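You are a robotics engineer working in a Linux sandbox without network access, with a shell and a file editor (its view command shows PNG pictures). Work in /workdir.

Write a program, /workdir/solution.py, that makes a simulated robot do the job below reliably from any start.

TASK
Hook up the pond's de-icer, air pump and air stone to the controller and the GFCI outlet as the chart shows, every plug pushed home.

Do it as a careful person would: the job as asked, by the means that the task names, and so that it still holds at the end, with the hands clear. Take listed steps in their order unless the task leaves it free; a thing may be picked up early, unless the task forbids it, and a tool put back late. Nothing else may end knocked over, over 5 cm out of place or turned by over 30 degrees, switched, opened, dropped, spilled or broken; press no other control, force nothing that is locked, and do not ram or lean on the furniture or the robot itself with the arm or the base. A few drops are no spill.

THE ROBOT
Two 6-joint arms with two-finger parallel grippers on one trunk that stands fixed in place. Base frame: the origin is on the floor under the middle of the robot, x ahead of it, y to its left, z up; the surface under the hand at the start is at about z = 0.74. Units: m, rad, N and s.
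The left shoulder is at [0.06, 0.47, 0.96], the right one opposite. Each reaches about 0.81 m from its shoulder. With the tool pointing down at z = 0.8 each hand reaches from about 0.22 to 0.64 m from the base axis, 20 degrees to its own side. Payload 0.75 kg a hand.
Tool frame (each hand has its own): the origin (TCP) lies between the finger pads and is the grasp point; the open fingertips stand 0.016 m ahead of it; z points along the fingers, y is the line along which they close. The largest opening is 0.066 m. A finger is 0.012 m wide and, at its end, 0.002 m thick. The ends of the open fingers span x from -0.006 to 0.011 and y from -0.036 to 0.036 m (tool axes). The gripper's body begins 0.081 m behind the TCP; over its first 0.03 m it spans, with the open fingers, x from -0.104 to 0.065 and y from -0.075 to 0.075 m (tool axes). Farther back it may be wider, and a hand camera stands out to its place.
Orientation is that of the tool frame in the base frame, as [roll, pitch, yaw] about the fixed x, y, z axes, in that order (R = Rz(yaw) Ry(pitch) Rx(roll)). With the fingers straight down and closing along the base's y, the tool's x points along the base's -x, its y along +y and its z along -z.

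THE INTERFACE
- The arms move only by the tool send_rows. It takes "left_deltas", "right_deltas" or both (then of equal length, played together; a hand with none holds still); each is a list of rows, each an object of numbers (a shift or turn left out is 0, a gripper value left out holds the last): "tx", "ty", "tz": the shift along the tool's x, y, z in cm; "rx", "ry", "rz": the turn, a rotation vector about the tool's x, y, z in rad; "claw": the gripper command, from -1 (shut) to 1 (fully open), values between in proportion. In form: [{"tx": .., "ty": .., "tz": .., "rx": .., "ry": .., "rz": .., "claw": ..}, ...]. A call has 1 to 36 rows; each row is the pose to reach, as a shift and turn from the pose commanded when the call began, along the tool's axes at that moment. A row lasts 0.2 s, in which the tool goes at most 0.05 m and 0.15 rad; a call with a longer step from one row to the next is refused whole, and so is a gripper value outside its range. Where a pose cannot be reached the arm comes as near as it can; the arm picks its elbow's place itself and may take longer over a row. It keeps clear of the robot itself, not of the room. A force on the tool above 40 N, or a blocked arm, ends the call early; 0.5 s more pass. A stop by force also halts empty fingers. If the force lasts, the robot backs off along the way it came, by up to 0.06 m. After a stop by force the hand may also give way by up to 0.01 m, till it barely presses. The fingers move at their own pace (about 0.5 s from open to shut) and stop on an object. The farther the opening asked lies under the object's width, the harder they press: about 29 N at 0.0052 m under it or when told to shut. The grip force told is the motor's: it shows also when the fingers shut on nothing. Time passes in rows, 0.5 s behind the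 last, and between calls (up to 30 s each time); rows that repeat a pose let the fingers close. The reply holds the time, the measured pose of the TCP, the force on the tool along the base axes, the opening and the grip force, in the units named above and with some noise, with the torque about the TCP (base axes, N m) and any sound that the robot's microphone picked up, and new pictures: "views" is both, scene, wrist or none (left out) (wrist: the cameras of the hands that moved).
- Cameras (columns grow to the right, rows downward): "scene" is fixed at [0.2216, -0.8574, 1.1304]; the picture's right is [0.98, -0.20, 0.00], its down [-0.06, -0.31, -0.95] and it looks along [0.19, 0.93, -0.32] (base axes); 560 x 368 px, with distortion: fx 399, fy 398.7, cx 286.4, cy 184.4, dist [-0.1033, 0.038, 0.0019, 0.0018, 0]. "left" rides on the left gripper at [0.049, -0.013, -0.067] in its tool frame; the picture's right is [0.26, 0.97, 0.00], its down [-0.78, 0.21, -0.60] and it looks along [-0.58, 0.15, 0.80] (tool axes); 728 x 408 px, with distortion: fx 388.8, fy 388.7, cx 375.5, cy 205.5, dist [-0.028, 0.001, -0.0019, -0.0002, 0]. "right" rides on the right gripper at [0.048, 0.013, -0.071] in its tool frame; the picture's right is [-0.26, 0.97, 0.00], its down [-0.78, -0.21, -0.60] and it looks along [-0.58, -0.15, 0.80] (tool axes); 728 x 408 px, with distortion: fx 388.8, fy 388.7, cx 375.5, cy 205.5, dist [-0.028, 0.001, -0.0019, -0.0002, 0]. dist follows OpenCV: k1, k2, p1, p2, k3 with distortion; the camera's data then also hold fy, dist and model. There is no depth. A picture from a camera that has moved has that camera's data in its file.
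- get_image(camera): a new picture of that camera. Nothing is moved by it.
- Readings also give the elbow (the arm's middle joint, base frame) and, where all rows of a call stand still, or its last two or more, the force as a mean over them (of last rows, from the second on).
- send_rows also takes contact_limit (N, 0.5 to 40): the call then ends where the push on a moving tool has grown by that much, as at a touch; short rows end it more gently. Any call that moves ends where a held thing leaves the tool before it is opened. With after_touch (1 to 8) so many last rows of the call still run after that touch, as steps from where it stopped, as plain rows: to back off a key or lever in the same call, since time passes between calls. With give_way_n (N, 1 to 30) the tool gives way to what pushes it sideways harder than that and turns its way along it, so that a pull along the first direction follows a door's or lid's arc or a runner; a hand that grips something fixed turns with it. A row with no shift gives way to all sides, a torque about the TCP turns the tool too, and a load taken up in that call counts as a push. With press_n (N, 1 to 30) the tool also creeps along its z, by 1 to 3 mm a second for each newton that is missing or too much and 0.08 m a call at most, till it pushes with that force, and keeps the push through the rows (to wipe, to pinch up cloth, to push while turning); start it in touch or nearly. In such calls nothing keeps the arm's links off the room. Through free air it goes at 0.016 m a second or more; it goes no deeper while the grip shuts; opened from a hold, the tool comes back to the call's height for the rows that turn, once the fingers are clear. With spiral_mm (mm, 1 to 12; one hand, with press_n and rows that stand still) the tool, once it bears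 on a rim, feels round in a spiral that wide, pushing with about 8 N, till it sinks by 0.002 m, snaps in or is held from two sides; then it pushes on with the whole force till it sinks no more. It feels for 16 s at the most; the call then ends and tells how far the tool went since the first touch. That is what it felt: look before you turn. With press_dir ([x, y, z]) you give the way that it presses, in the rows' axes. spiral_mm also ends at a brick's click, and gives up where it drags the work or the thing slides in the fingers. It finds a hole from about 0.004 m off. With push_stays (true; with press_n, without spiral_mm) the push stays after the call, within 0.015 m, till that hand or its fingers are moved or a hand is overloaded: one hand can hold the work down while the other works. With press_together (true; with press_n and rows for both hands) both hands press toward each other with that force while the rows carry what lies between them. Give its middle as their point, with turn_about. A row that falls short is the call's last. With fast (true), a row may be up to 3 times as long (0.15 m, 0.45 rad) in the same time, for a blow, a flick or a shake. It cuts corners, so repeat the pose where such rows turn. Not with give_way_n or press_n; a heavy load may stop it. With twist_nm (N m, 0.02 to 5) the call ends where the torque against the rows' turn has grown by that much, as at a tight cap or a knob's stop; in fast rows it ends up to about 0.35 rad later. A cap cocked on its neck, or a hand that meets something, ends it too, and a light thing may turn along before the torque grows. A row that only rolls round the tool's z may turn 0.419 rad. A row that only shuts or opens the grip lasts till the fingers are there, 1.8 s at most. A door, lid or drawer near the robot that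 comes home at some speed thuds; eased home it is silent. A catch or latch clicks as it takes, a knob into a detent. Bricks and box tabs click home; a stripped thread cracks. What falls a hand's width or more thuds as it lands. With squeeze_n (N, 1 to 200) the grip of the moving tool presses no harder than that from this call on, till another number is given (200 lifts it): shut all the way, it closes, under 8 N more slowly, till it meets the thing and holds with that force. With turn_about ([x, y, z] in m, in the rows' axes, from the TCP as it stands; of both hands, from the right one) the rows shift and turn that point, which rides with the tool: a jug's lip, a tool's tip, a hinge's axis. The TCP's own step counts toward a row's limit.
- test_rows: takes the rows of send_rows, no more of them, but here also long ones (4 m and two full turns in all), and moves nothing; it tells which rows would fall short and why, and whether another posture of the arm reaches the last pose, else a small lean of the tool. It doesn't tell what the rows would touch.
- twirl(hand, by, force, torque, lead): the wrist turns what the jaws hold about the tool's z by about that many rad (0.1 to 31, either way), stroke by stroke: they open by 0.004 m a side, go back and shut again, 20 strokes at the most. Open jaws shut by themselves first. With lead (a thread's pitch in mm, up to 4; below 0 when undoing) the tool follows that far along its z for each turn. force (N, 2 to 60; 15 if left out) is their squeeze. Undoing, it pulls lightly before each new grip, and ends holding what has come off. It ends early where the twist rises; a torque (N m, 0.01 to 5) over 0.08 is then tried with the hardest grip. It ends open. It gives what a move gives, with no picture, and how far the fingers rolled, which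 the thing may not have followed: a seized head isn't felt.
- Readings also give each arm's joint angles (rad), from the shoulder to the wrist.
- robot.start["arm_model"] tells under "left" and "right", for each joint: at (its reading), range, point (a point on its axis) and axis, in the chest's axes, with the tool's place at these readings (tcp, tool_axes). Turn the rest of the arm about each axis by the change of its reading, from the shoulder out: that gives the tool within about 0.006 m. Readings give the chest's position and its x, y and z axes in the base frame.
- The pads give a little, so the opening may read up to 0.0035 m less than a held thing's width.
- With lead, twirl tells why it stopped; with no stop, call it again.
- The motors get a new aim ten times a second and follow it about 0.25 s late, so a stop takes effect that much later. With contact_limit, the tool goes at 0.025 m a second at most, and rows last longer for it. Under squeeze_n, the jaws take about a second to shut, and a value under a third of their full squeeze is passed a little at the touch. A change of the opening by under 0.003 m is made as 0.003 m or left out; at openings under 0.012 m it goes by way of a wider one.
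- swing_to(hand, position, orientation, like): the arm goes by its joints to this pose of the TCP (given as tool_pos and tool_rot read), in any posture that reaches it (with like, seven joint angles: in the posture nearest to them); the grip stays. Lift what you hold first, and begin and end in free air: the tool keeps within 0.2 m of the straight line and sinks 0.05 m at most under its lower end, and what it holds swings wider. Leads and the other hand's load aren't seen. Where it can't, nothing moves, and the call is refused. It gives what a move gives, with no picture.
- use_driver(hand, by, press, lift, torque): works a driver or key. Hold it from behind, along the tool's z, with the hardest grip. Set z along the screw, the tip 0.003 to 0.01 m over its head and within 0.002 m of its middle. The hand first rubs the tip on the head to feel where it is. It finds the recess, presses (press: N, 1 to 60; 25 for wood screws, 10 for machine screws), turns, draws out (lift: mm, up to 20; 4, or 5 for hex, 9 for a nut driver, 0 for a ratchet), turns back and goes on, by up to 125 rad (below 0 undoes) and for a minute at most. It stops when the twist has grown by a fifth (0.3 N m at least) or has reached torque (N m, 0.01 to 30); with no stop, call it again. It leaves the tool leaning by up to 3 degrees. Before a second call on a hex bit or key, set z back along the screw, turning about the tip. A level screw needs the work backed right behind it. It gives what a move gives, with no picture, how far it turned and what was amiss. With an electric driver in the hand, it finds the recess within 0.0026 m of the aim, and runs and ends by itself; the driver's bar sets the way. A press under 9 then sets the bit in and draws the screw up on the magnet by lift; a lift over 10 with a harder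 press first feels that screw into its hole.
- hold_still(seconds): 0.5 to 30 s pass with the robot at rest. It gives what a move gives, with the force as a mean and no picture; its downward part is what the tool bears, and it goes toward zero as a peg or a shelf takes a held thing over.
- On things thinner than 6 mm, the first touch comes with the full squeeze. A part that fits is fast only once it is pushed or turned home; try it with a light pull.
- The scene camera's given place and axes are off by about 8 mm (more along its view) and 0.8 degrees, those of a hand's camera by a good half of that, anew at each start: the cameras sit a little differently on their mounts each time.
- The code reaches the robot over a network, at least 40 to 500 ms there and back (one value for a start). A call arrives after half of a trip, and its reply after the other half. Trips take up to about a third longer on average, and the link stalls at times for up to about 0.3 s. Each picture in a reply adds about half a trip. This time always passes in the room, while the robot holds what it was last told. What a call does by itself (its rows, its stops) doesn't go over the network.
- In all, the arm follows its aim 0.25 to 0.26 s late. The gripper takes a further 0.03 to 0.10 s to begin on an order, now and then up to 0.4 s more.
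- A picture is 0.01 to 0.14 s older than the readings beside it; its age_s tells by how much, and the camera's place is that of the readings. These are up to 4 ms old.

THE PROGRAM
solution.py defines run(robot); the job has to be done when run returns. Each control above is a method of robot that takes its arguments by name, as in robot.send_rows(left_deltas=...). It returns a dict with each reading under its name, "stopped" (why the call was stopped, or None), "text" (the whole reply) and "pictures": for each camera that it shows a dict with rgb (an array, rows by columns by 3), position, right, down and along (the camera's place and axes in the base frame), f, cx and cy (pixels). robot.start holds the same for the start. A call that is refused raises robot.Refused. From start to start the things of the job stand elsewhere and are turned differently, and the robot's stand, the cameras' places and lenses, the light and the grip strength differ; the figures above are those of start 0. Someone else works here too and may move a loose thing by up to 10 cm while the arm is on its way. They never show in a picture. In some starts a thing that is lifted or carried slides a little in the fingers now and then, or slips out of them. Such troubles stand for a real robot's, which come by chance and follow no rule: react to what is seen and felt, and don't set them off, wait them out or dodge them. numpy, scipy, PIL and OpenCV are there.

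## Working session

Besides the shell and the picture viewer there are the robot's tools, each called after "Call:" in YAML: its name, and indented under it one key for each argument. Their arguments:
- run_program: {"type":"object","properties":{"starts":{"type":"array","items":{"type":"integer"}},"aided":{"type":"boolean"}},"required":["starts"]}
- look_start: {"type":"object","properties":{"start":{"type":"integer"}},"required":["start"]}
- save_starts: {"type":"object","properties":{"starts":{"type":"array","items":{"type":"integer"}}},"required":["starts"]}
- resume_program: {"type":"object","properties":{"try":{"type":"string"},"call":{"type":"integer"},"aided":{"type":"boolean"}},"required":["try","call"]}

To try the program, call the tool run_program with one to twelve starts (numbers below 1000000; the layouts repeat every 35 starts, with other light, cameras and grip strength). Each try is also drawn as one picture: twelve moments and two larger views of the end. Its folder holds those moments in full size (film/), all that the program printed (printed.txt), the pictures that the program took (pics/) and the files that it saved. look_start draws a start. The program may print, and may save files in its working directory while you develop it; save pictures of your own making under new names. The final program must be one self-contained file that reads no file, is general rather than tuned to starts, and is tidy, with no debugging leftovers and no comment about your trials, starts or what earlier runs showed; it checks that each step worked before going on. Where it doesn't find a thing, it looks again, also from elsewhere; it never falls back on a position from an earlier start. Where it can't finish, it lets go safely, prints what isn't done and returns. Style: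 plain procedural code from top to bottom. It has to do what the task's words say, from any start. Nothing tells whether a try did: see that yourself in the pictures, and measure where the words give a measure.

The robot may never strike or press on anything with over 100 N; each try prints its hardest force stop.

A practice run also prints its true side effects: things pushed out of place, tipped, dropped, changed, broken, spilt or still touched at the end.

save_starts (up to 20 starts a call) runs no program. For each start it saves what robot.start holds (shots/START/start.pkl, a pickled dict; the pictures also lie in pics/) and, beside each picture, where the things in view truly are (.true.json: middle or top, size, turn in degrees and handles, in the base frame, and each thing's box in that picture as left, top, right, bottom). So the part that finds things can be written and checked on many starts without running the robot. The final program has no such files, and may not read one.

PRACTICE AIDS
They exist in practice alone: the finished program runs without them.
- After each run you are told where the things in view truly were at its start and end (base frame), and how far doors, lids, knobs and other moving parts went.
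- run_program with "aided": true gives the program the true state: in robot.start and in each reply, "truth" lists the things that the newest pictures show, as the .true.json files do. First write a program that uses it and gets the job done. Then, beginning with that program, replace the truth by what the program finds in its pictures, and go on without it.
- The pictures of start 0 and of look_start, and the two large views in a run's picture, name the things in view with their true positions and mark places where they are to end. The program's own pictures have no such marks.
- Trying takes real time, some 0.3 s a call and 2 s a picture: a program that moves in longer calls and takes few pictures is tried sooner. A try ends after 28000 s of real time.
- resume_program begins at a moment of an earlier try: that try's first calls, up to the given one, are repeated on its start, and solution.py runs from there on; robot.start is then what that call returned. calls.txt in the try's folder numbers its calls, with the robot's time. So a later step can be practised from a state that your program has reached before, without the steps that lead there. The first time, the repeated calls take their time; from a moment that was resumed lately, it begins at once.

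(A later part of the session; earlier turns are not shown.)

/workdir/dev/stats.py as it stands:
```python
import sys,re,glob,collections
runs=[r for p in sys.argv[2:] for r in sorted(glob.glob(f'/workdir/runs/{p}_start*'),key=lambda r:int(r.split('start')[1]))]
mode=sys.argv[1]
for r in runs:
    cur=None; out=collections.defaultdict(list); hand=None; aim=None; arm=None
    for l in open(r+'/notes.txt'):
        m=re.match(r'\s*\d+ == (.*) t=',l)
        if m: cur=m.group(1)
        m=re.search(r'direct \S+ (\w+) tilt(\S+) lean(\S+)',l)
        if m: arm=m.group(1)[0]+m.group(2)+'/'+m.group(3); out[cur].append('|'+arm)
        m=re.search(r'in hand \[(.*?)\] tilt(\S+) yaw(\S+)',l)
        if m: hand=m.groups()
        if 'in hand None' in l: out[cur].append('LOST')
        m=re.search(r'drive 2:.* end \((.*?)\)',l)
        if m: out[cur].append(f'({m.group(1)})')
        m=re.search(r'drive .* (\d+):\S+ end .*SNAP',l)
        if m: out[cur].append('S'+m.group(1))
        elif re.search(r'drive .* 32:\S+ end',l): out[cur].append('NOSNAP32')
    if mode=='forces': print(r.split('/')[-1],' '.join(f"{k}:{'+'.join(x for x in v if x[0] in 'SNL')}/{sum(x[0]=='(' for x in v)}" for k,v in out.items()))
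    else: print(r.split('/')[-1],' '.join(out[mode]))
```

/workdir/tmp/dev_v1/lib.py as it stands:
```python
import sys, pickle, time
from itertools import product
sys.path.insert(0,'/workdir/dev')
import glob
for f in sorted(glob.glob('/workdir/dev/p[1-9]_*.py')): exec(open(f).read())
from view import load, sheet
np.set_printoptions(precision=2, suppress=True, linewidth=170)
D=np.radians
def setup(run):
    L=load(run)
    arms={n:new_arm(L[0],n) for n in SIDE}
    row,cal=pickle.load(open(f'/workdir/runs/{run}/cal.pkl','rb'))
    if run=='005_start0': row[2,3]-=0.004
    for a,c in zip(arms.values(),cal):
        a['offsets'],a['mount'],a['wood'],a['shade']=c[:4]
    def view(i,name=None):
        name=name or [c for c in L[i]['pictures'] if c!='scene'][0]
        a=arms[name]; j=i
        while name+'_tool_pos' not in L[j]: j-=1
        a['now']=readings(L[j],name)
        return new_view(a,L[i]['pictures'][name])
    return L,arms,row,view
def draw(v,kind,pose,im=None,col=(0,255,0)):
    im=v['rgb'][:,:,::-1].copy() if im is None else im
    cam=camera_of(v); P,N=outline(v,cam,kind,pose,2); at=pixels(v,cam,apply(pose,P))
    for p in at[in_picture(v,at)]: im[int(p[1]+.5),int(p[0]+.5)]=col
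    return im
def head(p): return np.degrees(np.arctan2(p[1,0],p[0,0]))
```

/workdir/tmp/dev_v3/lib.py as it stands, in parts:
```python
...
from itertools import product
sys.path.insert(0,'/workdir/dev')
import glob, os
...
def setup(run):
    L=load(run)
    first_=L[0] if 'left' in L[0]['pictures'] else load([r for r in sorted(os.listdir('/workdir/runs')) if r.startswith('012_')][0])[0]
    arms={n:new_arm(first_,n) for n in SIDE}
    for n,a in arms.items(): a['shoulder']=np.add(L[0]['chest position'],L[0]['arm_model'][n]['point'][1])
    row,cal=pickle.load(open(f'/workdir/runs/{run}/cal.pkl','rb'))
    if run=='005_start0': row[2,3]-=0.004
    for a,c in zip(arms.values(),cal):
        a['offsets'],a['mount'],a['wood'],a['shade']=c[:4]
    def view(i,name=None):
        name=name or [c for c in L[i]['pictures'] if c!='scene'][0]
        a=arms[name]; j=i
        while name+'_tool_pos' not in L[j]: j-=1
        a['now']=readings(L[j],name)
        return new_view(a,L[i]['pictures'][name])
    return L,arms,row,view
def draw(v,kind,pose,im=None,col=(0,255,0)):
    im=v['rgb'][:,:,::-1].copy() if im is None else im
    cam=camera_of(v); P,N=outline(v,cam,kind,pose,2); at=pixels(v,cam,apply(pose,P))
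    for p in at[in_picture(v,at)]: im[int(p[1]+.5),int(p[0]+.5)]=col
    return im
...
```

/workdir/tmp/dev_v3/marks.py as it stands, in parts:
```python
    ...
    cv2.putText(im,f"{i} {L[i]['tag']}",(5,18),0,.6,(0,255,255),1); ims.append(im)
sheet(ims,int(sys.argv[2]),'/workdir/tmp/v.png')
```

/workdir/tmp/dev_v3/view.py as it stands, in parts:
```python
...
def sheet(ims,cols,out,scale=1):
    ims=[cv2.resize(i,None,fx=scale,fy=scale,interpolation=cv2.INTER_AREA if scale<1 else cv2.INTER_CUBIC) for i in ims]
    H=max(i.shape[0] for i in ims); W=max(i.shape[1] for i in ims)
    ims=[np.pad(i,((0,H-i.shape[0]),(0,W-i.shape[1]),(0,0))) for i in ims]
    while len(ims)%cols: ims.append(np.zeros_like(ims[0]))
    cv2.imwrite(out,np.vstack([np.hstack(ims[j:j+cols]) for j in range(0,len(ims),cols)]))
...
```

Call:
run_program:
  starts: [12,13,14,15,16,17,18,19,4,6,8,11]
  aided: true

```text
start 12: the program ran to its end; ended at 716 s after 546 calls; force stops 0; side effects: none; picture: runs/016_start12/film.png
truly, at the start (base frame, m): red lead middle [0.432, 0.169, 0.744]; red plug middle [0.442, 0.389, 0.749], turned 2.0 degrees; red plug middle [0.458, -0.043, 0.749], turned -178.0 degrees; black lead middle [0.493, 0.226, 0.744]; black plug middle [0.548, 0.405, 0.752], turned -16.0 degrees; black plug middle [0.447, 0.049, 0.749], turned 164.0 degrees; blue hose middle [0.293, -0.271, 0.743]; blue plug middle [0.264, -0.101, 0.747], turned 13.0 degrees; blue plug middle [0.344, -0.435, 0.747], turned -167.0 degrees; yellow lead middle [0.454, -0.327, 0.743]; yellow plug middle [0.443, -0.162, 0.746], turned 5.0 degrees; yellow plug middle [0.471, -0.491, 0.746], turned -175.0 degrees; chart middle [0.74, -0.149, 0.873], turned -81.0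 degrees
truly, at the end (base frame, m): red lead middle [0.398, 0.122, 0.764]; red plug middle [0.491, 0.255, 0.79], turned -90.0 degrees; red plug middle [0.491, 0.005, 0.778], turned -91.0 degrees; black lead middle [0.398, 0.031, 0.76]; black plug middle [0.495, 0.105, 0.778], turned -90.0 degrees; black plug middle [0.491, -0.051, 0.778], turned -89.0 degrees; blue hose middle [0.395, -0.307, 0.757]; blue plug middle [0.491, -0.25, 0.774], turned -90.0 degrees; blue plug middle [0.491, -0.365, 0.766], turned -90.0 degrees; yellow lead middle [0.401, -0.151, 0.762]; yellow plug middle [0.489, -0.105, 0.778], turned -90.0 degrees; yellow plug middle [0.49, -0.2, 0.774], turned -90.0 degrees

start 13: the program ran to its end; ended at 719 s after 557 calls; force stops 0; side effects: none; picture: runs/016_start13/film.png
truly, at the start (base frame, m): red lead middle [0.264, 0.181, 0.744]; red plug middle [0.221, 0.393, 0.749], turned 15.0 degrees; red plug middle [0.331, -0.024, 0.749], turned -165.0 degrees; black lead middle [0.452, 0.288, 0.744]; black plug middle [0.478, 0.473, 0.752], turned -7.0 degrees; black plug middle [0.435, 0.105, 0.749], turned 173.0 degrees; blue hose middle [0.248, -0.154, 0.743]; blue plug middle [0.279, 0.015, 0.747], turned -6.0 degrees; blue plug middle [0.241, -0.326, 0.747], turned 174.0 degrees; yellow lead middle [0.438, -0.142, 0.743]; yellow plug middle [0.42, 0.022, 0.746], turned 7.0 degrees; yellow plug middle [0.463, -0.305, 0.746], turned -173.0 degrees; chart middle [0.749, 0.019, 0.873], turned -83.0 degrees
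truly, at the end (base frame, m): red lead middle [0.39, 0.23, 0.763]; red plug middle [0.491, 0.355, 0.79], turned -90.0 degrees; red plug middle [0.491, 0.105, 0.778], turned -91.0 degrees; black lead middle [0.397, 0.129, 0.759]; black plug middle [0.495, 0.205, 0.778], turned -90.0 degrees; black plug middle [0.491, 0.05, 0.778], turned -91.0 degrees; blue hose middle [0.395, -0.206, 0.757]; blue plug middle [0.491, -0.15, 0.774], turned -90.0 degrees; blue plug middle [0.491, -0.265, 0.766], turned -90.0 degrees; yellow lead middle [0.401, -0.052, 0.761]; yellow plug middle [0.489, -0.005, 0.778], turned -89.0 degrees; yellow plug middle [0.49, -0.1, 0.774], turned -90.0 degrees

start 14: the program ran to its end; ended at 897 s after 631 calls; force stops 0; side effects: none; picture: runs/016_start14/film.png
truly, at the start (base frame, m): red lead middle [0.461, 0.244, 0.744]; red plug middle [0.531, 0.448, 0.749], turned -16.0 degrees; red plug middle [0.414, 0.033, 0.749], turned 164.0 degrees; black lead middle [0.418, 0.306, 0.744]; black plug middle [0.435, 0.493, 0.752], turned -4.0 degrees; black plug middle [0.409, 0.123, 0.749], turned 176.0 degrees; blue hose middle [0.279, -0.082, 0.743]; blue plug middle [0.298, 0.089, 0.747], turned -2.0 degrees; yellow lead middle [0.447, -0.209, 0.743]; yellow plug middle [0.416, -0.047, 0.746], turned 12.0 degrees; yellow plug middle [0.484, -0.37, 0.746], turned -168.0 degrees; chart middle [0.733, -0.016, 0.873], turned -83.0 degrees
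truly, at the end (base frame, m): red lead middle [0.391, 0.23, 0.761]; red plug middle [0.49, 0.355, 0.79], turned -89.0 degrees; red plug middle [0.491, 0.105, 0.778], turned -90.0 degrees; black lead middle [0.397, 0.128, 0.761]; black plug middle [0.495, 0.205, 0.778], turned -90.0 degrees; black plug middle [0.491, 0.05, 0.778], turned -90.0 degrees; blue hose middle [0.395, -0.206, 0.757]; blue plug middle [0.491, -0.15, 0.774], turned -90.0 degrees; blue plug middle [0.491, -0.265, 0.766], turned -90.0 degrees; yellow lead middle [0.401, -0.051, 0.759]; yellow plug middle [0.489, -0.005, 0.778], turned -89.0 degrees; yellow plug middle [0.489, -0.1, 0.773], turned -89.0 degrees

start 15: the program ran to its end; ended at 706 s after 544 calls; force stops 0; side effects: none; picture: runs/016_start15/film.png
truly, at the start (base frame, m): red lead middle [0.252, 0.086, 0.744]; red plug middle [0.252, 0.302, 0.749], turned 3.0 degrees; red plug middle [0.277, -0.129, 0.749], turned -177.0 degrees; black lead middle [0.437, 0.179, 0.744]; black plug middle [0.458, 0.365, 0.752], turned -5.0 degrees; black plug middle [0.425, -0.004, 0.749], turned 175.0 degrees; blue hose middle [0.285, -0.189, 0.743]; blue plug middle [0.29, -0.018, 0.747], turned 0.0 degrees; blue plug middle [0.29, -0.361, 0.747], turned -180.0 degrees; yellow lead middle [0.375, -0.199, 0.743]; yellow plug middle [0.348, -0.037, 0.746], turned 11.0 degrees; yellow plug middle [0.408, -0.361, 0.746], turned -169.0 degrees
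truly, at the end (base frame, m): red lead middle [0.39, 0.13, 0.763]; red plug middle [0.491, 0.255, 0.79], turned -90.0 degrees; red plug middle [0.491, 0.005, 0.778], turned -90.0 degrees; black lead middle [0.398, 0.03, 0.758]; black plug middle [0.495, 0.105, 0.778], turned -90.0 degrees; black plug middle [0.491, -0.05, 0.778], turned -89.0 degrees; blue hose middle [0.396, -0.31, 0.757]; blue plug middle [0.491, -0.25, 0.774], turned -90.0 degrees; blue plug middle [0.491, -0.365, 0.766], turned -90.0 degrees; yellow lead middle [0.401, -0.15, 0.761]; yellow plug middle [0.489, -0.105, 0.778], turned -91.0 degrees; yellow plug middle [0.49, -0.2, 0.774], turned -90.0 degrees

start 16: the program ran to its end; ended at 1521 s after 949 calls; force stops 0; side effects: none; picture: runs/016_start16/film.png
truly, at the start (base frame, m): red lead middle [0.41, 0.226, 0.744]; red plug middle [0.399, 0.442, 0.749], turned 6.0 degrees; red plug middle [0.445, 0.012, 0.749], turned -174.0 degrees; black lead middle [0.505, 0.211, 0.744]; black plug middle [0.523, 0.397, 0.752], turned -4.0 degrees; black plug middle [0.496, 0.027, 0.749], turned 176.0 degrees; blue hose middle [0.309, -0.239, 0.743]; blue plug middle [0.311, -0.066, 0.747], turned 10.0 degrees; blue plug middle [0.289, -0.411, 0.747], turned 161.0 degrees; yellow lead middle [0.407, -0.136, 0.743]; yellow plug middle [0.372, 0.025, 0.746], turned 13.0 degrees; yellow plug middle [0.447, -0.296, 0.746], turned -167.0 degrees
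truly, at the end (base frame, m): red lead middle [0.44, 0.18, 0.762]; red plug middle [0.54, 0.055, 0.778], turned -91.0 degrees; black lead middle [0.449, 0.084, 0.76]; black plug middle [0.545, 0.155, 0.778], turned -90.0 degrees; black plug middle [0.541, 0.0, 0.778], turned -90.0 degrees; blue hose middle [0.445, -0.256, 0.757]; blue plug middle [0.541, -0.2, 0.774], turned -90.0 degrees; blue plug middle [0.541, -0.315, 0.766], turned -91.0 degrees; yellow lead middle [0.45, -0.101, 0.761]; yellow plug middle [0.539, -0.056, 0.778], turned -89.0 degrees; yellow plug middle [0.539, -0.15, 0.774], turned -91.0 degrees

start 17: the program ran to its end; ended at 3838 s after 2995 calls; force stops 1, the hardest at 47 N; side effects: none; picture: runs/016_start17/film.png
truly, at the start (base frame, m): red lead middle [0.34, 0.167, 0.746]; red plug middle [0.392, 0.379, 0.749], turned -14.0 degrees; red plug middle [0.286, -0.04, 0.749], turned 166.0 degrees; black lead middle [0.51, 0.345, 0.744]; black plug middle [0.56, 0.525, 0.752], turned -14.0 degrees; black plug middle [0.469, 0.166, 0.749], turned 166.0 degrees; blue hose middle [0.287, -0.14, 0.743]; blue plug middle [0.304, 0.031, 0.747], turned -2.0 degrees; blue plug middle [0.293, -0.312, 0.747], turned 178.0 degrees; yellow lead middle [0.441, -0.111, 0.743]; yellow plug middle [0.429, 0.053, 0.746], turned 5.0 degrees; yellow plug middle [0.459, -0.275, 0.746], turned -175.0 degrees
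truly, at the end (base frame, m): red lead middle [0.391, 0.238, 0.763]; red plug middle [0.491, 0.355, 0.789], turned -89.0 degrees; red plug middle [0.491, 0.105, 0.777], turned -91.0 degrees; black lead middle [0.215, 0.555, 0.747]; black plug middle [0.187, 0.376, 0.752], turned -65.0 degrees; black plug middle [0.328, 0.662, 0.751], turned 119.0 degrees; blue hose middle [0.394, -0.207, 0.761]; blue plug middle [0.49, -0.15, 0.774], turned -90.0 degrees; blue plug middle [0.491, -0.265, 0.766], turned -91.0 degrees; yellow lead middle [0.4, -0.052, 0.762]; yellow plug middle [0.489, -0.006, 0.778], turned -89.0 degrees; yellow plug middle [0.489, -0.1, 0.775], turned -90.0 degrees
Not done: no plug is home in GFCI, POWER

start 18: the program ran to its end; ended at 828 s after 615 calls; force stops 0; side effects: none; picture: runs/016_start18/film.png
truly, at the start (base frame, m): red lead middle [0.274, 0.268, 0.744]; red plug middle [0.316, 0.48, 0.749], turned -8.0 degrees; red plug middle [0.257, 0.052, 0.749], turned 172.0 degrees; black lead middle [0.336, 0.205, 0.744]; black plug middle [0.329, 0.392, 0.752], turned 4.0 degrees; black plug middle [0.352, 0.021, 0.749], turned -176.0 degrees; blue hose middle [0.416, -0.208, 0.743]; blue plug middle [0.421, -0.037, 0.747], turned 2.0 degrees; blue plug middle [0.434, -0.379, 0.747], turned -178.0 degrees; yellow lead middle [0.438, -0.006, 0.743]; yellow plug middle [0.424, 0.158, 0.746], turned 6.0 degrees; yellow plug middle [0.457, -0.17, 0.746], turned -174.0 degrees
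truly, at the end (base frame, m): red lead middle [0.391, 0.28, 0.763]; red plug middle [0.491, 0.405, 0.79], turned -90.0 degrees; red plug middle [0.491, 0.155, 0.778], turned -90.0 degrees; black lead middle [0.398, 0.178, 0.759]; black plug middle [0.495, 0.255, 0.778], turned -90.0 degrees; black plug middle [0.491, 0.1, 0.778], turned -90.0 degrees; blue hose middle [0.395, -0.157, 0.757]; blue plug middle [0.491, -0.1, 0.774], turned -90.0 degrees; blue plug middle [0.491, -0.215, 0.766], turned -90.0 degrees; yellow lead middle [0.406, 0.008, 0.761]; yellow plug middle [0.489, 0.045, 0.778], turned -91.0 degrees; yellow plug middle [0.49, -0.05, 0.774], turned -90.0 degrees

start 19: the program ran to its end; ended at 938 s after 661 calls; force stops 0; side effects: none; picture: runs/016_start19/film.png
truly, at the start (base frame, m): red lead middle [0.36, 0.141, 0.744]; red plug middle [0.395, 0.354, 0.749], turned -6.0 degrees; red plug middle [0.349, -0.076, 0.749], turned 174.0 degrees; black lead middle [0.444, 0.321, 0.744]; black plug middle [0.465, 0.507, 0.752], turned -5.0 degrees; black plug middle [0.432, 0.137, 0.749], turned 175.0 degrees; blue hose middle [0.377, -0.261, 0.743]; blue plug middle [0.397, -0.091, 0.747], turned -3.0 degrees; blue plug middle [0.381, -0.433, 0.747], turned 177.0 degrees; yellow lead middle [0.446, -0.226, 0.743]; yellow plug middle [0.467, -0.062, 0.746], turned -6.0 degrees; yellow plug middle [0.432, -0.39, 0.746], turned 174.0 degrees; chart middle [0.729, 0.053, 0.873], turned -89.0 degrees
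truly, at the end (base frame, m): red lead middle [0.39, 0.232, 0.763]; red plug middle [0.491, 0.355, 0.79], turned -91.0 degrees; red plug middle [0.489, 0.106, 0.778], turned -92.0 degrees; black lead middle [0.404, 0.11, 0.76]; black plug middle [0.495, 0.205, 0.778], turned -90.0 degrees; black plug middle [0.491, 0.05, 0.778], turned -90.0 degrees; blue hose middle [0.395, -0.207, 0.757]; blue plug middle [0.491, -0.15, 0.774], turned -89.0 degrees; yellow lead middle [0.401, -0.052, 0.761]; yellow plug middle [0.489, -0.005, 0.778], turned -89.0 degrees; yellow plug middle [0.49, -0.1, 0.774], turned -90.0 degrees

start 4: the program ran to its end; ended at 1115 s after 847 calls; force stops 0; side effects: none; picture: runs/016_start4/film.png
truly, at the start (base frame, m): red lead middle [0.296, 0.05, 0.744]; red plug middle [0.344, 0.261, 0.749], turned -9.0 degrees; red plug middle [0.274, -0.165, 0.749], turned 171.0 degrees; black lead middle [0.469, 0.23, 0.744]; black plug middle [0.522, 0.409, 0.752], turned -15.0 degrees; black plug middle [0.424, 0.052, 0.749], turned 165.0 degrees; blue hose middle [0.333, -0.201, 0.743]; blue plug middle [0.313, -0.03, 0.747], turned 10.0 degrees; blue plug middle [0.375, -0.367, 0.747], turned -170.0 degrees; yellow lead middle [0.439, -0.283, 0.743]; yellow plug middle [0.472, -0.122, 0.746], turned -11.0 degrees; yellow plug middle [0.412, -0.446, 0.746], turned 169.0 degrees
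truly, at the end (base frame, m): red lead middle [0.39, 0.129, 0.764]; red plug middle [0.491, 0.255, 0.791], turned -90.0 degrees; red plug middle [0.491, 0.005, 0.778], turned -90.0 degrees; black lead middle [0.399, 0.034, 0.758]; black plug middle [0.495, 0.105, 0.778], turned -90.0 degrees; black plug middle [0.491, -0.05, 0.778], turned -89.0 degrees; blue hose middle [0.395, -0.308, 0.77]; blue plug middle [0.491, -0.365, 0.766], turned -90.0 degrees; blue plug middle [0.491, -0.25, 0.774], turned -94.0 degrees; yellow lead middle [0.4, -0.15, 0.762]; yellow plug middle [0.489, -0.105, 0.778], turned -90.0 degrees; yellow plug middle [0.489, -0.2, 0.775], turned -91.0 degrees

start 6: the program ran to its end; ended at 788 s after 609 calls; force stops 0; side effects: none; picture: runs/016_start6/film.png
truly, at the start (base frame, m): red lead middle [0.423, 0.209, 0.744]; red plug middle [0.435, 0.424, 0.749], turned -3.0 degrees; red plug middle [0.436, -0.005, 0.749], turned 175.0 degrees; black lead middle [0.422, 0.177, 0.746]; black plug middle [0.485, 0.353, 0.752], turned -15.0 degrees; black plug middle [0.367, 0.001, 0.749], turned 164.0 degrees; blue hose middle [0.435, -0.307, 0.743]; blue plug middle [0.41, -0.137, 0.747], turned 12.0 degrees; blue plug middle [0.482, -0.472, 0.747], turned -168.0 degrees; yellow lead middle [0.483, -0.128, 0.743]; yellow plug middle [0.486, 0.036, 0.746], turned 0.0 degrees; yellow plug middle [0.484, -0.293, 0.746], turned 180.0 degrees
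truly, at the end (base frame, m): red lead middle [0.44, 0.18, 0.761]; red plug middle [0.54, 0.305, 0.79], turned -89.0 degrees; red plug middle [0.541, 0.055, 0.778], turned -91.0 degrees; black lead middle [0.447, 0.077, 0.761]; black plug middle [0.545, 0.155, 0.778], turned -90.0 degrees; black plug middle [0.541, 0.0, 0.778], turned -90.0 degrees; blue hose middle [0.445, -0.257, 0.757]; blue plug middle [0.541, -0.2, 0.774], turned -90.0 degrees; blue plug middle [0.541, -0.315, 0.767], turned -90.0 degrees; yellow lead middle [0.451, -0.103, 0.759]; yellow plug middle [0.539, -0.055, 0.778], turned -91.0 degrees; yellow plug middle [0.539, -0.15, 0.773], turned -91.0 degrees

start 8: the program ran to its end; ended at 2211 s after 1391 calls; force stops 0; side effects: none; picture: runs/016_start8/film.png
truly, at the start (base frame, m): red lead middle [0.307, 0.161, 0.746]; red plug middle [0.374, 0.367, 0.749], turned -16.0 degrees; red plug middle [0.253, -0.048, 0.749], turned 164.0 degrees; black lead middle [0.444, 0.314, 0.744]; black plug middle [0.473, 0.499, 0.752], turned -8.0 degrees; black plug middle [0.424, 0.131, 0.749], turned 172.0 degrees; blue hose middle [0.322, -0.1, 0.743]; blue plug middle [0.275, 0.066, 0.747], turned 20.0 degrees; blue plug middle [0.39, -0.257, 0.747], turned -160.0 degrees; yellow lead middle [0.441, -0.207, 0.743]; yellow plug middle [0.461, -0.043, 0.746], turned -6.0 degrees; yellow plug middle [0.428, -0.371, 0.746], turned 174.0 degrees; chart middle [0.73, 0.006, 0.873], turned -78.0 degrees
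truly, at the end (base frame, m): red lead middle [0.45, 0.028, 0.774]; red plug middle [0.491, 0.104, 0.778], turned -87.0 degrees; red plug middle [0.497, 0.141, 0.749], turned 119.0 degrees; black lead middle [0.429, 0.164, 0.775]; black plug middle [0.495, 0.205, 0.778], turned -90.0 degrees; black plug middle [0.49, 0.051, 0.778], turned -92.0 degrees; blue hose middle [0.449, -0.147, 0.771]; blue plug middle [0.491, -0.149, 0.774], turned -93.0 degrees; blue plug middle [0.491, -0.264, 0.766], turned -93.0 degrees; yellow lead middle [0.401, -0.053, 0.756]; yellow plug middle [0.489, -0.005, 0.777], turned -90.0 degrees; yellow plug middle [0.489, -0.1, 0.773], turned -89.0 degrees
Not done: no plug is home in de-icer

start 11: the program ran to its end; ended at 819 s after 661 calls; force stops 1, the hardest at 41 N; side effects: none; picture: runs/016_start11/film.png
truly, at the start (base frame, m): red lead middle [0.295, 0.212, 0.744]; red plug middle [0.253, 0.424, 0.749], turned 15.0 degrees; red plug middle [0.362, 0.006, 0.749], turned -165.0 degrees; black lead middle [0.47, 0.296, 0.744]; black plug middle [0.475, 0.483, 0.752], turned 0.0 degrees; black plug middle [0.474, 0.112, 0.749], turned 180.0 degrees; blue hose middle [0.282, -0.067, 0.743]; blue plug middle [0.267, 0.104, 0.747], turned 9.0 degrees; blue plug middle [0.321, -0.234, 0.747], turned -171.0 degrees; yellow lead middle [0.428, -0.142, 0.743]; yellow plug middle [0.435, 0.023, 0.746], turned -1.0 degrees; yellow plug middle [0.428, -0.307, 0.746], turned 179.0 degrees; chart middle [0.726, 0.073, 0.873], turned -80.0 degrees
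truly, at the end (base frame, m): red lead middle [0.39, 0.28, 0.764]; red plug middle [0.491, 0.405, 0.791], turned -89.0 degrees; red plug middle [0.49, 0.155, 0.778], turned -90.0 degrees; black lead middle [0.398, 0.178, 0.759]; black plug middle [0.495, 0.255, 0.778], turned -90.0 degrees; black plug middle [0.491, 0.1, 0.778], turned -90.0 degrees; blue hose middle [0.395, -0.156, 0.756]; blue plug middle [0.491, -0.1, 0.774], turned -90.0 degrees; blue plug middle [0.491, -0.215, 0.766], turned -90.0 degrees; yellow lead middle [0.401, -0.001, 0.763]; yellow plug middle [0.49, 0.045, 0.778], turned -90.0 degrees; yellow plug middle [0.49, -0.05, 0.774], turned -90.0 degrees
```

```bash
cd /workdir; cp -r dev tmp/dev_v4; for s in 12 13 14 15 16 18 19 4 6 11; do echo "-- $s: $(grep -E 'force on|FAILED|DRAG|NOT|SPY|rest |Trace|SNAG|CROWD|None' runs/016_start$s/notes.txt | sed -E 's/^ *([0-9]+) +/\1:/' | cut -c1-22 | tr '\n' ';')"; done; python3 dev/stats.py forces 016; sed -n 1,400p runs/016_start17/notes.txt | grep -vE 'creep|gap|aim|sees (left|right) \[\]' | cut -c1-190 | head -70
```

```text
-- 12: 169:rest 6.0 left tilt;191:SPY creep TypeErro;
-- 13: 
-- 14: 284:CROWDED;302:DRAG [413.5 123.9 ;369:CROWDED;387:DRAG [393.3 335.7 ;
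-- 15: 50:rest 6.9 left tilt2;73:SPY creep TypeError;
-- 16: 50:rest 20.7 left tilt;72:SPY creep TypeError;77:rest 19.4 left tilt;97:SPY creep TypeError;102:rest 19.4 left til;124:SPY creep TypeErro;129:rest 19.4 left til;151:SPY creep TypeErro;156:rest 19.4 left til;177:SPY creep TypeErro;182:rest 19.4 left til;204:SPY creep TypeErro;209:rest 19.4 left til;232:SPY creep TypeErro;237:rest 19.4 left til;259:SPY creep TypeErro;266:rest 19.4 left til;288:SPY creep TypeErro;293:rest 19.4 left til;314:SPY creep TypeErro;319:rest 19.4 left til;340:SPY creep TypeErro;345:rest 19.4 left til;366:SPY creep TypeErro;368:=> FAILED POWER;373:CROWDED;391:DRAG [428.5 313.1 ;
-- 18: 171:CROWDED;189:DRAG [393.6 -36.6 ;
-- 19: 94:CROWDED;112:DRAG [ 377.2 -255.;237:CROWDED;255:DRAG [422.5 340.2 ;341:CROWDED;360:DRAG [402.2 -91.7 ;494:CROWDED;512:DRAG [354.  -73.7 ;
-- 4: 92:CROWDED;110:DRAG [ 391.  -355.;135:NOT picked;149:in hand None 0.63(;152:NOT picked;173:DRAG [ 391.6 -353.;255:rest 7.6 left tilt;277:SPY creep TypeErro;286:CROWDED;304:DRAG [295.8  -4.5 ;324:rest 7.5 left tilt;343:SPY creep TypeErro;614:DRAG None {'red': ;
-- 6: 481:CROWDED;499:DRAG [444.5 285.3 ;
-- 11: 314:CROWDED;332:DRAG [356.3   3.1 ;426:!! {'stopped': 'st;428:NOT picked;
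016_start4 PUMP:S12/1 12 V:LOST+S12/1 POWER:S12/2 GFCI:S14/1 AIR:S17/1 stone:S17/1 HEATER:S17/1 de-icer:S12/1
016_start6 PUMP:S12/1 12 V:S17/1 HEATER:S20/1 de-icer:S14/1 AIR:S18/1 stone:S14/1 POWER:S17/1 GFCI:S17/1
016_start8 PUMP:S12/1 12 V:S17/1 POWER:S20/2 GFCI:S11/1 AIR:S18/1 stone:S14/1 HEATER:S22/1 de-icer:/0
016_start11 POWER:S12/2 GFCI:S14/1 PUMP:S20/1 12 V:S12/1 HEATER:S12/1 de-icer:S18/1 AIR:S20/1 stone:S18/1
016_start12 HEATER:S23/1 de-icer:S14/1 POWER:S12/1 GFCI:S14/1 PUMP:S10/1 12 V:S12/1 AIR:S16/1 stone:/1
016_start13 POWER:S14/2 GFCI:S18/1 PUMP:S10/1 12 V:S14/1 HEATER:S18/1 de-icer:S12/1 AIR:S18/2 stone:S11/1
016_start14 PUMP:S14/1 12 V:S12/1 HEATER:S12/1 de-icer:S12/1 POWER:S14/1 GFCI:S17/1 AIR:S14/1 stone:S16/1
016_start15 POWER:S11/1 GFCI:S16/1 PUMP:S17/1 12 V:S8/1 AIR:S12/1 stone:S11/1 HEATER:S17/1 de-icer:S11/1
016_start16 POWER:S20/1 GFCI:S11/1 HEATER:S14/1 de-icer:/1 PUMP:S14/1 12 V:S12/1 AIR:S12/1 stone:S14/1
016_start17 POWER:/0 PUMP:S12/1 12 V:S12/1 AIR:S16/2 stone:S10/1 HEATER:S11/1 de-icer:S18/1 GFCI:/0
016_start18 PUMP:S14/1 12 V:S11/1 AIR:S20/1 stone:S17/2 POWER:S12/1 GFCI:S14/1 HEATER:S14/1 de-icer:S12/1
016_start19 PUMP:S12/1 12 V:S12/1 POWER:S12/1 GFCI:S16/1 AIR:S18/1 stone:S14/1 HEATER:/1 de-icer:S11/1
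  48 cal [504.9  47.1 741.1] h-1 p0.0 [(array([-0.9, -0.4,  0.1,  3.5, -0.3,  0.7]), array([ 49.8,  -8.7, -75.3])), (array([-0.3,  0.3, -0.6, -0.4,  2.1,  1.3]), array([ 43. ,   7.3, -69.7])
  48   loose HEATER [282.8 -32.9 749.7] h-104 p0.1
  48   loose de-icer [393.9 376.3 749.4] h76 p-0.1
  48   loose POWER [470.8 164.3 750.2] h-104 p0.0
  48   loose GFCI [563.7 516.9 753.3] h75 p-0.0
  48   loose PUMP [429.5  51.4 747.5] h95 p-0.0
  48   loose 12 V [ 456.2 -277.8  747.2] h-85 p-0.0
  48   loose AIR [300.2  33.5 748.1] h88 p-0.0
  48   loose stone [ 290.1 -311.4  749. ] h-92 p-0.0
  48 == POWER t=58.0
  50   sees left ['0.99 [471.5 163.8 750.2] h-105 p-0.0', '0.99 [471.5 163.8 750.2] h-105 p-0.0']
  50   direct 16.7 left tilt20 lean30  c12.4
  50   rest 13.7 left tilt5 lean25  c7.7 [381.1 168.3 750.1] h-1 p0.0
  52   hover 0.97 [470.6 164.2 750.3] h-105 p-0.2 moved [-0.9  0.4  0.3]
  60   grip 0.0219
  62   NOT picked
  65   sees left ['0.99 [473.7 161.5 750.2] h-109 p0.0', '0.99 [473.7 161.5 750.2] h-109 p0.0']
  65   direct 14.3 left tilt20 lean30 HIGH c9.3
  67   hover 0.98 [473.2 162.6 749.9] h-109 p-0.3 moved [-0.5  1.1 -0.1]
  75   grip 0.0
  77   NOT picked
  80   sees left ['0.86 [494.  157.3 750.2] h-94 p0.0', '0.86 [494.  157.3 750.2] h-94 p-0.0']
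  98   DRAG [494.  157.3 750.1] {'red': 1197, 'yellow': 1120, 'blue': 964, 'black': 635} None
 101   sees left ['0.88 [494.9 156.6 750.2] h-95 p-0.0', '0.88 [494.9 156.7 750.2] h-95 p-0.0']
 101   direct inf None
 101   rest inf None None
 103   sees left ['0.89 [494.6 156.8 750.1] h-94 p-0.0', '0.89 [494.6 156.8 750.1] h-94 p-0.0']
 103   direct inf left tilt-10 lean40 HIGH c18.7
 103   rest 23.8 left tilt-5 lean40 HIGH c17.7 [331.1 168.8 750.1] h-1 p0.0
 105   hover 0.77 [493.6 157.5 749.7] h-95 p-0.1 moved [-1.   0.7 -0.4]
 113   grip 0.0
 115   NOT picked
 118   sees left ['0.43 [516.4 306.5 750. ] h-136 p0.0']
 122   sees left ['0.67 [306.9 388.5 750.1] h176 p-0.0']
 124   sees left ['0.46 [382.1 316.2 750.1] h-27 p0.0']
 128   sees left ['0.46 [252.8 191.6 750. ] h16 p-0.0', '0.42 [257.8 193.  749.9] h16 p-0.0']
 132   sees left ['0.42 [288.7 370.2 750.1] h-136 p0.0']
 136   sees left ['0.42 [296.1 203.3 750.1] h-103 p-0.0']
 140   sees left ['0.68 [298.2 564.6 750. ] h177 p-0.0']
 154   sees left ['0.43 [393.3 707.4 750.1] h-173 p0.0']
 185   DRAG [298.2 564.6 750.1] {'red': 1148, 'yellow': 1008, 'blue': 920, 'black': 1556} ('left', array([340.6, 591.4, 758.1]), array([  20., -160.,    0.]), '[346.8 479.6 750.1] h106 p0.0'
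 195   sees left ['0.80 [322.9 642.8 750. ] h-15 p-0.0', '0.80 [323.  642.8 750. ] h-15 p-0.0']
 195   direct 4.4 left tilt25 lean0  c0.2
 197   hover 0.58 [324.1 640.9 749. ] h-10 p-0.3 moved [ 1.2 -1.9 -1.1]
 197   NOT picked
 200   sees left ['0.58 [324.5 643.1 749.9] h-11 p0.0']
 202   sees left ['0.67 [324.9 643.7 749.9] h-12 p-0.0', '0.66 [325.  643.7 749.9] h-12 p-0.0']
 204   sees left ['0.72 [323.8 642.9 750.2] h-13 p-0.0', '0.72 [323.8 642.9 750.2] h-13 p-0.0']
 206   sees left ['0.74 [324.  642.2 750. ] h-16 p0.0', '0.74 [324.  642.2 750. ] h-16 p0.0']
 208   sees left ['0.71 [322.7 642.4 750. ] h-18 p0.0', '0.71 [322.7 642.4 750. ] h-18 p0.0']
 210   sees left ['0.46 [261.9 638.5 750. ] h-156 p0.0']
 212   sees left ['0.61 [324.6 640.5 750.2] h-16 p0.0', '0.57 [323.6 641.2 750.1] h-10 p0.0']
 214   sees left ['0.99 [322.4 646.2 750. ] h-16 p-0.0', '0.99 [322.4 646.2 750. ] h-16 p-0.0']
 214   direct 5.0 left tilt25 lean0 HIGH c0.2
 216   hover 0.70 [333.8 638.6 748.3] h-20 p-0.2 moved [11.4 -7.6 -1.8]
 224   grip 0.0173
 226   NOT picked
 229   sees left ['0.64 [324.1 643.  750. ] h-13 p0.0', '0.63 [323.7 642.6 750. ] h-15 p0.0']
 231   sees left ['0.69 [325.6 643.9 749.9] h-11 p-0.0', '0.68 [325.7 644.  749.9] h-11 p-0.0']
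 233   sees left ['0.72 [324.3 643.5 750.2] h-13 p-0.0', '0.72 [324.3 643.5 750.2] h-13 p-0.0']
 235   sees left ['0.76 [324.5 642.9 750. ] h-17 p0.0', '0.76 [324.5 642.9 750. ] h-17 p0.0']
 237   sees left ['0.73 [322.7 643.  750.1] h-17 p-0.0', '0.73 [322.7 643.  750.1] h-17 p-0.0']
 241   sees left ['0.99 [322.5 647.  750.1] h-15 p-0.0', '0.99 [322.5 647.  750.1] h-15 p-0.0']
 259   DRAG [322.5 647.  750.1] {'red': 1112, 'yellow': 932, 'blue': 874, 'black': 483} None
 262   sees left ['0.74 [325.2 643.8 750. ] h-10 p0.0', '0.67 [323.9 642.3 750. ] h-16 p0.0']
 264   sees left ['0.71 [325.6 644.3 749.9] h-11 p-0.0', '0.71 [325.6 644.3 749.9] h-11 p-0.0']
 266   sees left ['0.72 [324.5 643.7 750.1] h-13 p0.0', '0.72 [324.5 643.7 750.1] h-13 p0.0']
 268   sees left ['0.76 [324.7 642.9 750. ] h-18 p0.0', '0.76 [324.7 642.9 750. ] h-18 p0.0']
 270   sees left ['0.69 [322.8 643.4 750.1] h-18 p0.0', '0.69 [322.8 643.4 750.1] h-18 p0.0']
 272   sees left ['0.50 [261.3 638.9 750. ] h-156 p0.0']
```

View /workdir/runs/016_start17/film.png

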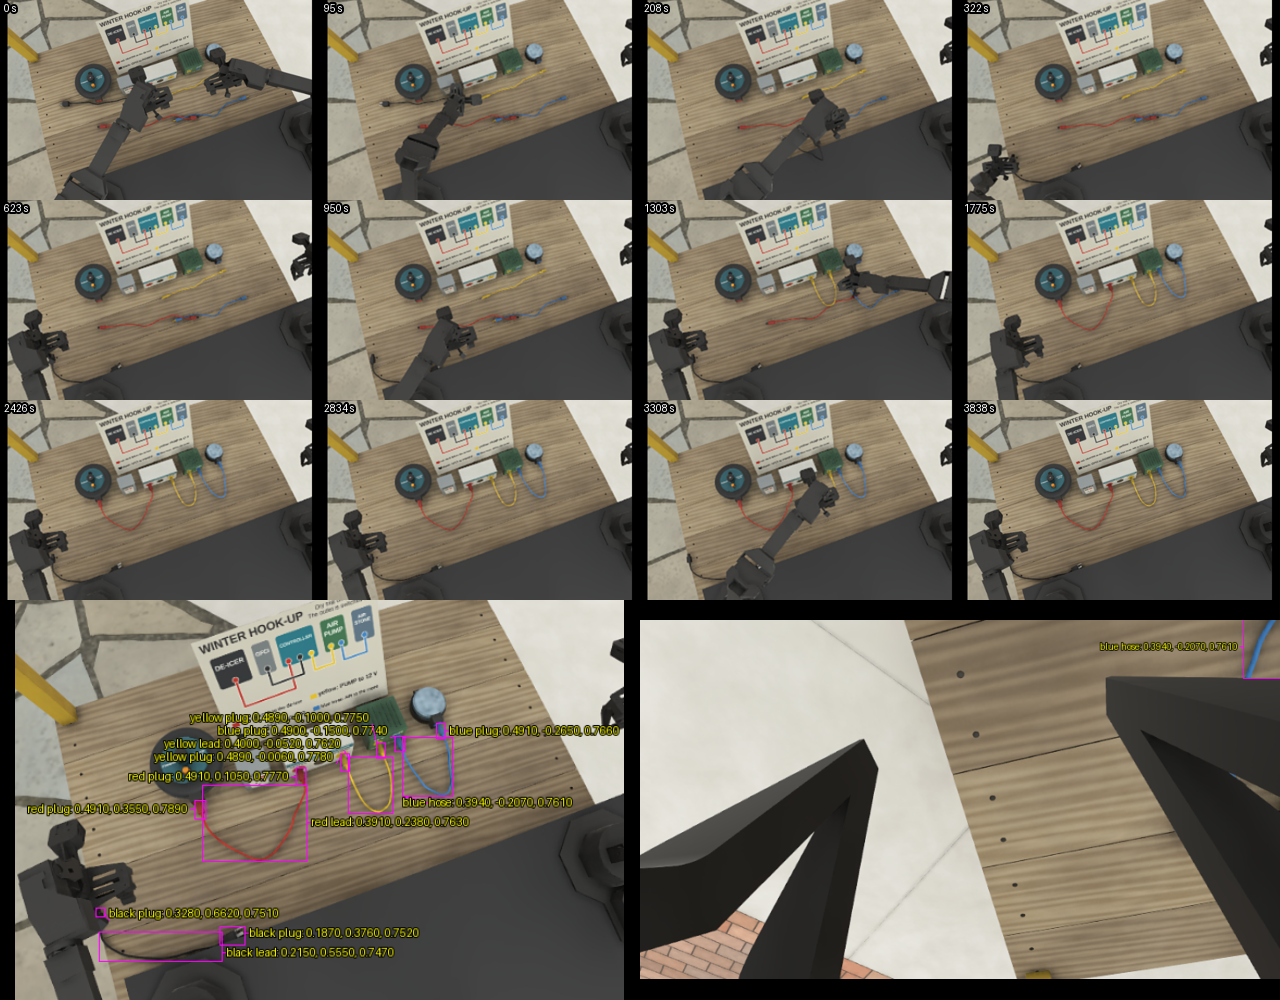

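```bash
cd /workdir; cat dev/marks.py | head -30; cat > dev/pics.py <<'EOF'
import sys; sys.path.insert(0,'/workdir/dev')
from lib import *
run,cols,scale=sys.argv[1],int(sys.argv[2]),float(sys.argv[3])
L,arms,row,view=setup(run)
ims=[]
for i in map(int,sys.argv[4:]):
    while not L[i]['pictures']: i+=1
    v=view(i); im=v['rgb'][:,:,::-1].copy()
    for k,p in L[i]['marks'][:1]: im=draw(v,k,p,im)
    im=cv2.resize(im,None,fx=scale,fy=scale,interpolation=cv2.INTER_AREA)
    cv2.putText(im,f"{i} {v['arm']['name'][0]}",(2,14),0,.5,(255,255,255),2); ims.append(im)
sheet(ims,cols,'/workdir/tmp/v.png')
EOF
OMP_NUM_THREADS=1 python3 dev/pics.py 016_start17 3 0.65 50 52 65 67 80 105 118 120 122; for k in POWER GFCI HEATER de-icer PUMP '12 V' AIR stone; do echo -n "$k: "; for r in runs/014_* runs/016_*; do awk -v k="$k" '/ == /{c=($0 ~ "== "k" t=")} /direct|rest/{match($0,/lean-?[0-9]+/); l=substr($0,RSTART+4,RLENGTH-4)} /hover/{h=1} /grip /{if(c&&h) printf "%.1f%s ", $3*1000, (l*l>=225?"("l")":""); h=0}' $r/notes.txt; done; echo; done
```

```text
# marks.py RUN cols half idx... : crops round the logged marks
import sys; sys.path.insert(0,'/workdir/dev')
from lib import *
run=sys.argv[1]; L,arms,row,view=setup(run); ims=[]; half=int(sys.argv[3])
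for i in map(int,sys.argv[4:]):
    while not L[i]["pictures"]: i-=1
    v=view(i); raw=v['rgb'][:,:,::-1].copy()
    raw=np.uint8(255*(raw/255.)**0.7)
    if not L[i]['marks'] or half==0:
        im=raw.copy()
        for k,p in L[i]['marks']: draw(v,k,p,im)
        im=im[::-1,::-1].copy()
        if half: im=cv2.resize(im,(420,236),interpolation=cv2.INTER_AREA)
    else:
        k,p=L[i]['marks'][0]; cam=camera_of(v); c=pixels(v,cam,p[:3,3]); s=420/(2*half)
        M=np.array([[-s,0,210+s*c[0]],[0,-s,210+s*c[1]]]); im=cv2.warpAffine(raw,M,(420,420),flags=cv2.INTER_CUBIC)
        P,N=outline(v,cam,k,p,2); at=pixels(v,cam,apply(p,P))@M[:,:2].T+M[:,2]
        for a in at: cv2.circle(im,(int(a[0]+.5),int(a[1]+.5)),1,(0,255,0),-1)
    cv2.putText(im,f"{i} {L[i]['tag']}",(5,18),0,.6,(0,255,255),1); ims.append(im)
sheet(ims,int(sys.argv[2]),'/workdir/tmp/v.png')
POWER: 21.3 20.9 21.1 21.1(20) 20.8(20) 21.2 21.1 20.7 21.1(15) 20.8 20.8 20.8(15) 20.8 20.7 21.2 21.3 21.0 21.1(20) 21.1 20.9 21.0 20.9 20.9 20.9 21.4 20.8 21.1 21.0 20.9 21.0 21.1 21.0 21.0 21.2 21.4 21.4 20.9 21.9(25) 0.0(30) 0.0(40) 17.3 17.0 17.0 17.0 17.0 17.0 17.0 17.0 17.0 17.0 17.0 17.0 17.0 17.0 17.0 20.8 21.4(15) 20.7 21.1 20.7 20.8 21.2 
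GFCI: 24.0 23.9 23.8 24.2 23.8 23.8 23.8 23.9 24.6 23.7 23.8 23.8 23.8 24.2 23.9 23.9 23.9 23.9 24.0 23.9 23.8 23.7 23.8 
HEATER: 16.5 16.7 16.5 16.8 16.5 16.6 16.7 16.9 16.5 16.6 16.6 16.8 16.5 16.8 16.4 16.5(15) 16.7 16.7 16.6 16.6 16.5 16.6 16.6 16.7 16.6 16.5 16.8(-15) 
de-icer: 16.8 23.2 16.6 16.5 16.8 16.8 16.7 16.6 16.7 18.1 16.6 16.6 16.6 16.5(25) 16.8 25.7 16.8 16.5 16.5 16.7(-15) 16.6 16.7 16.5 16.6 16.6 16.7 16.6 2.9(-20) 2.9(-35) 2.3(-40) 16.5 0.0(-20) 15.9 16.5 16.8 16.5 16.5 16.8 16.5 16.5 3.2(-20) 
PUMP: 11.7(-20) 11.7(-15) 11.4 11.7 11.6(-30) 11.5 11.6(-15) 11.7 11.8(-15) 11.8 11.6 14.6 11.5 11.7 11.8 11.5 11.8 11.7 11.8 11.6 11.8 11.5 11.6(-15) 11.8(-15) 11.6 
12 V: 11.7 11.7 11.9 11.7 11.6 11.2 11.5 11.6 11.6 11.8 11.8 11.6 11.8 11.7 11.8 11.5 11.8 11.7 11.5 11.9 11.5 11.8 11.6 11.6 11.8 11.6 
AIR: 13.8 13.7(15) 13.6 13.7 13.5 13.7 13.6 13.7 13.4 13.3 14.2 13.6 13.7 13.7 13.4 13.4 13.7 13.6 13.4 13.8 13.5 13.4 13.4 13.6(-15) 13.4 13.9 
stone: 13.5 13.7 13.6 13.7 13.8 13.7(-20) 13.6 13.7 13.8 13.3 13.6 13.7 13.7 13.7 13.4 13.7 13.6 13.4 13.8 13.8 13.7 13.6 13.8 13.6 
```

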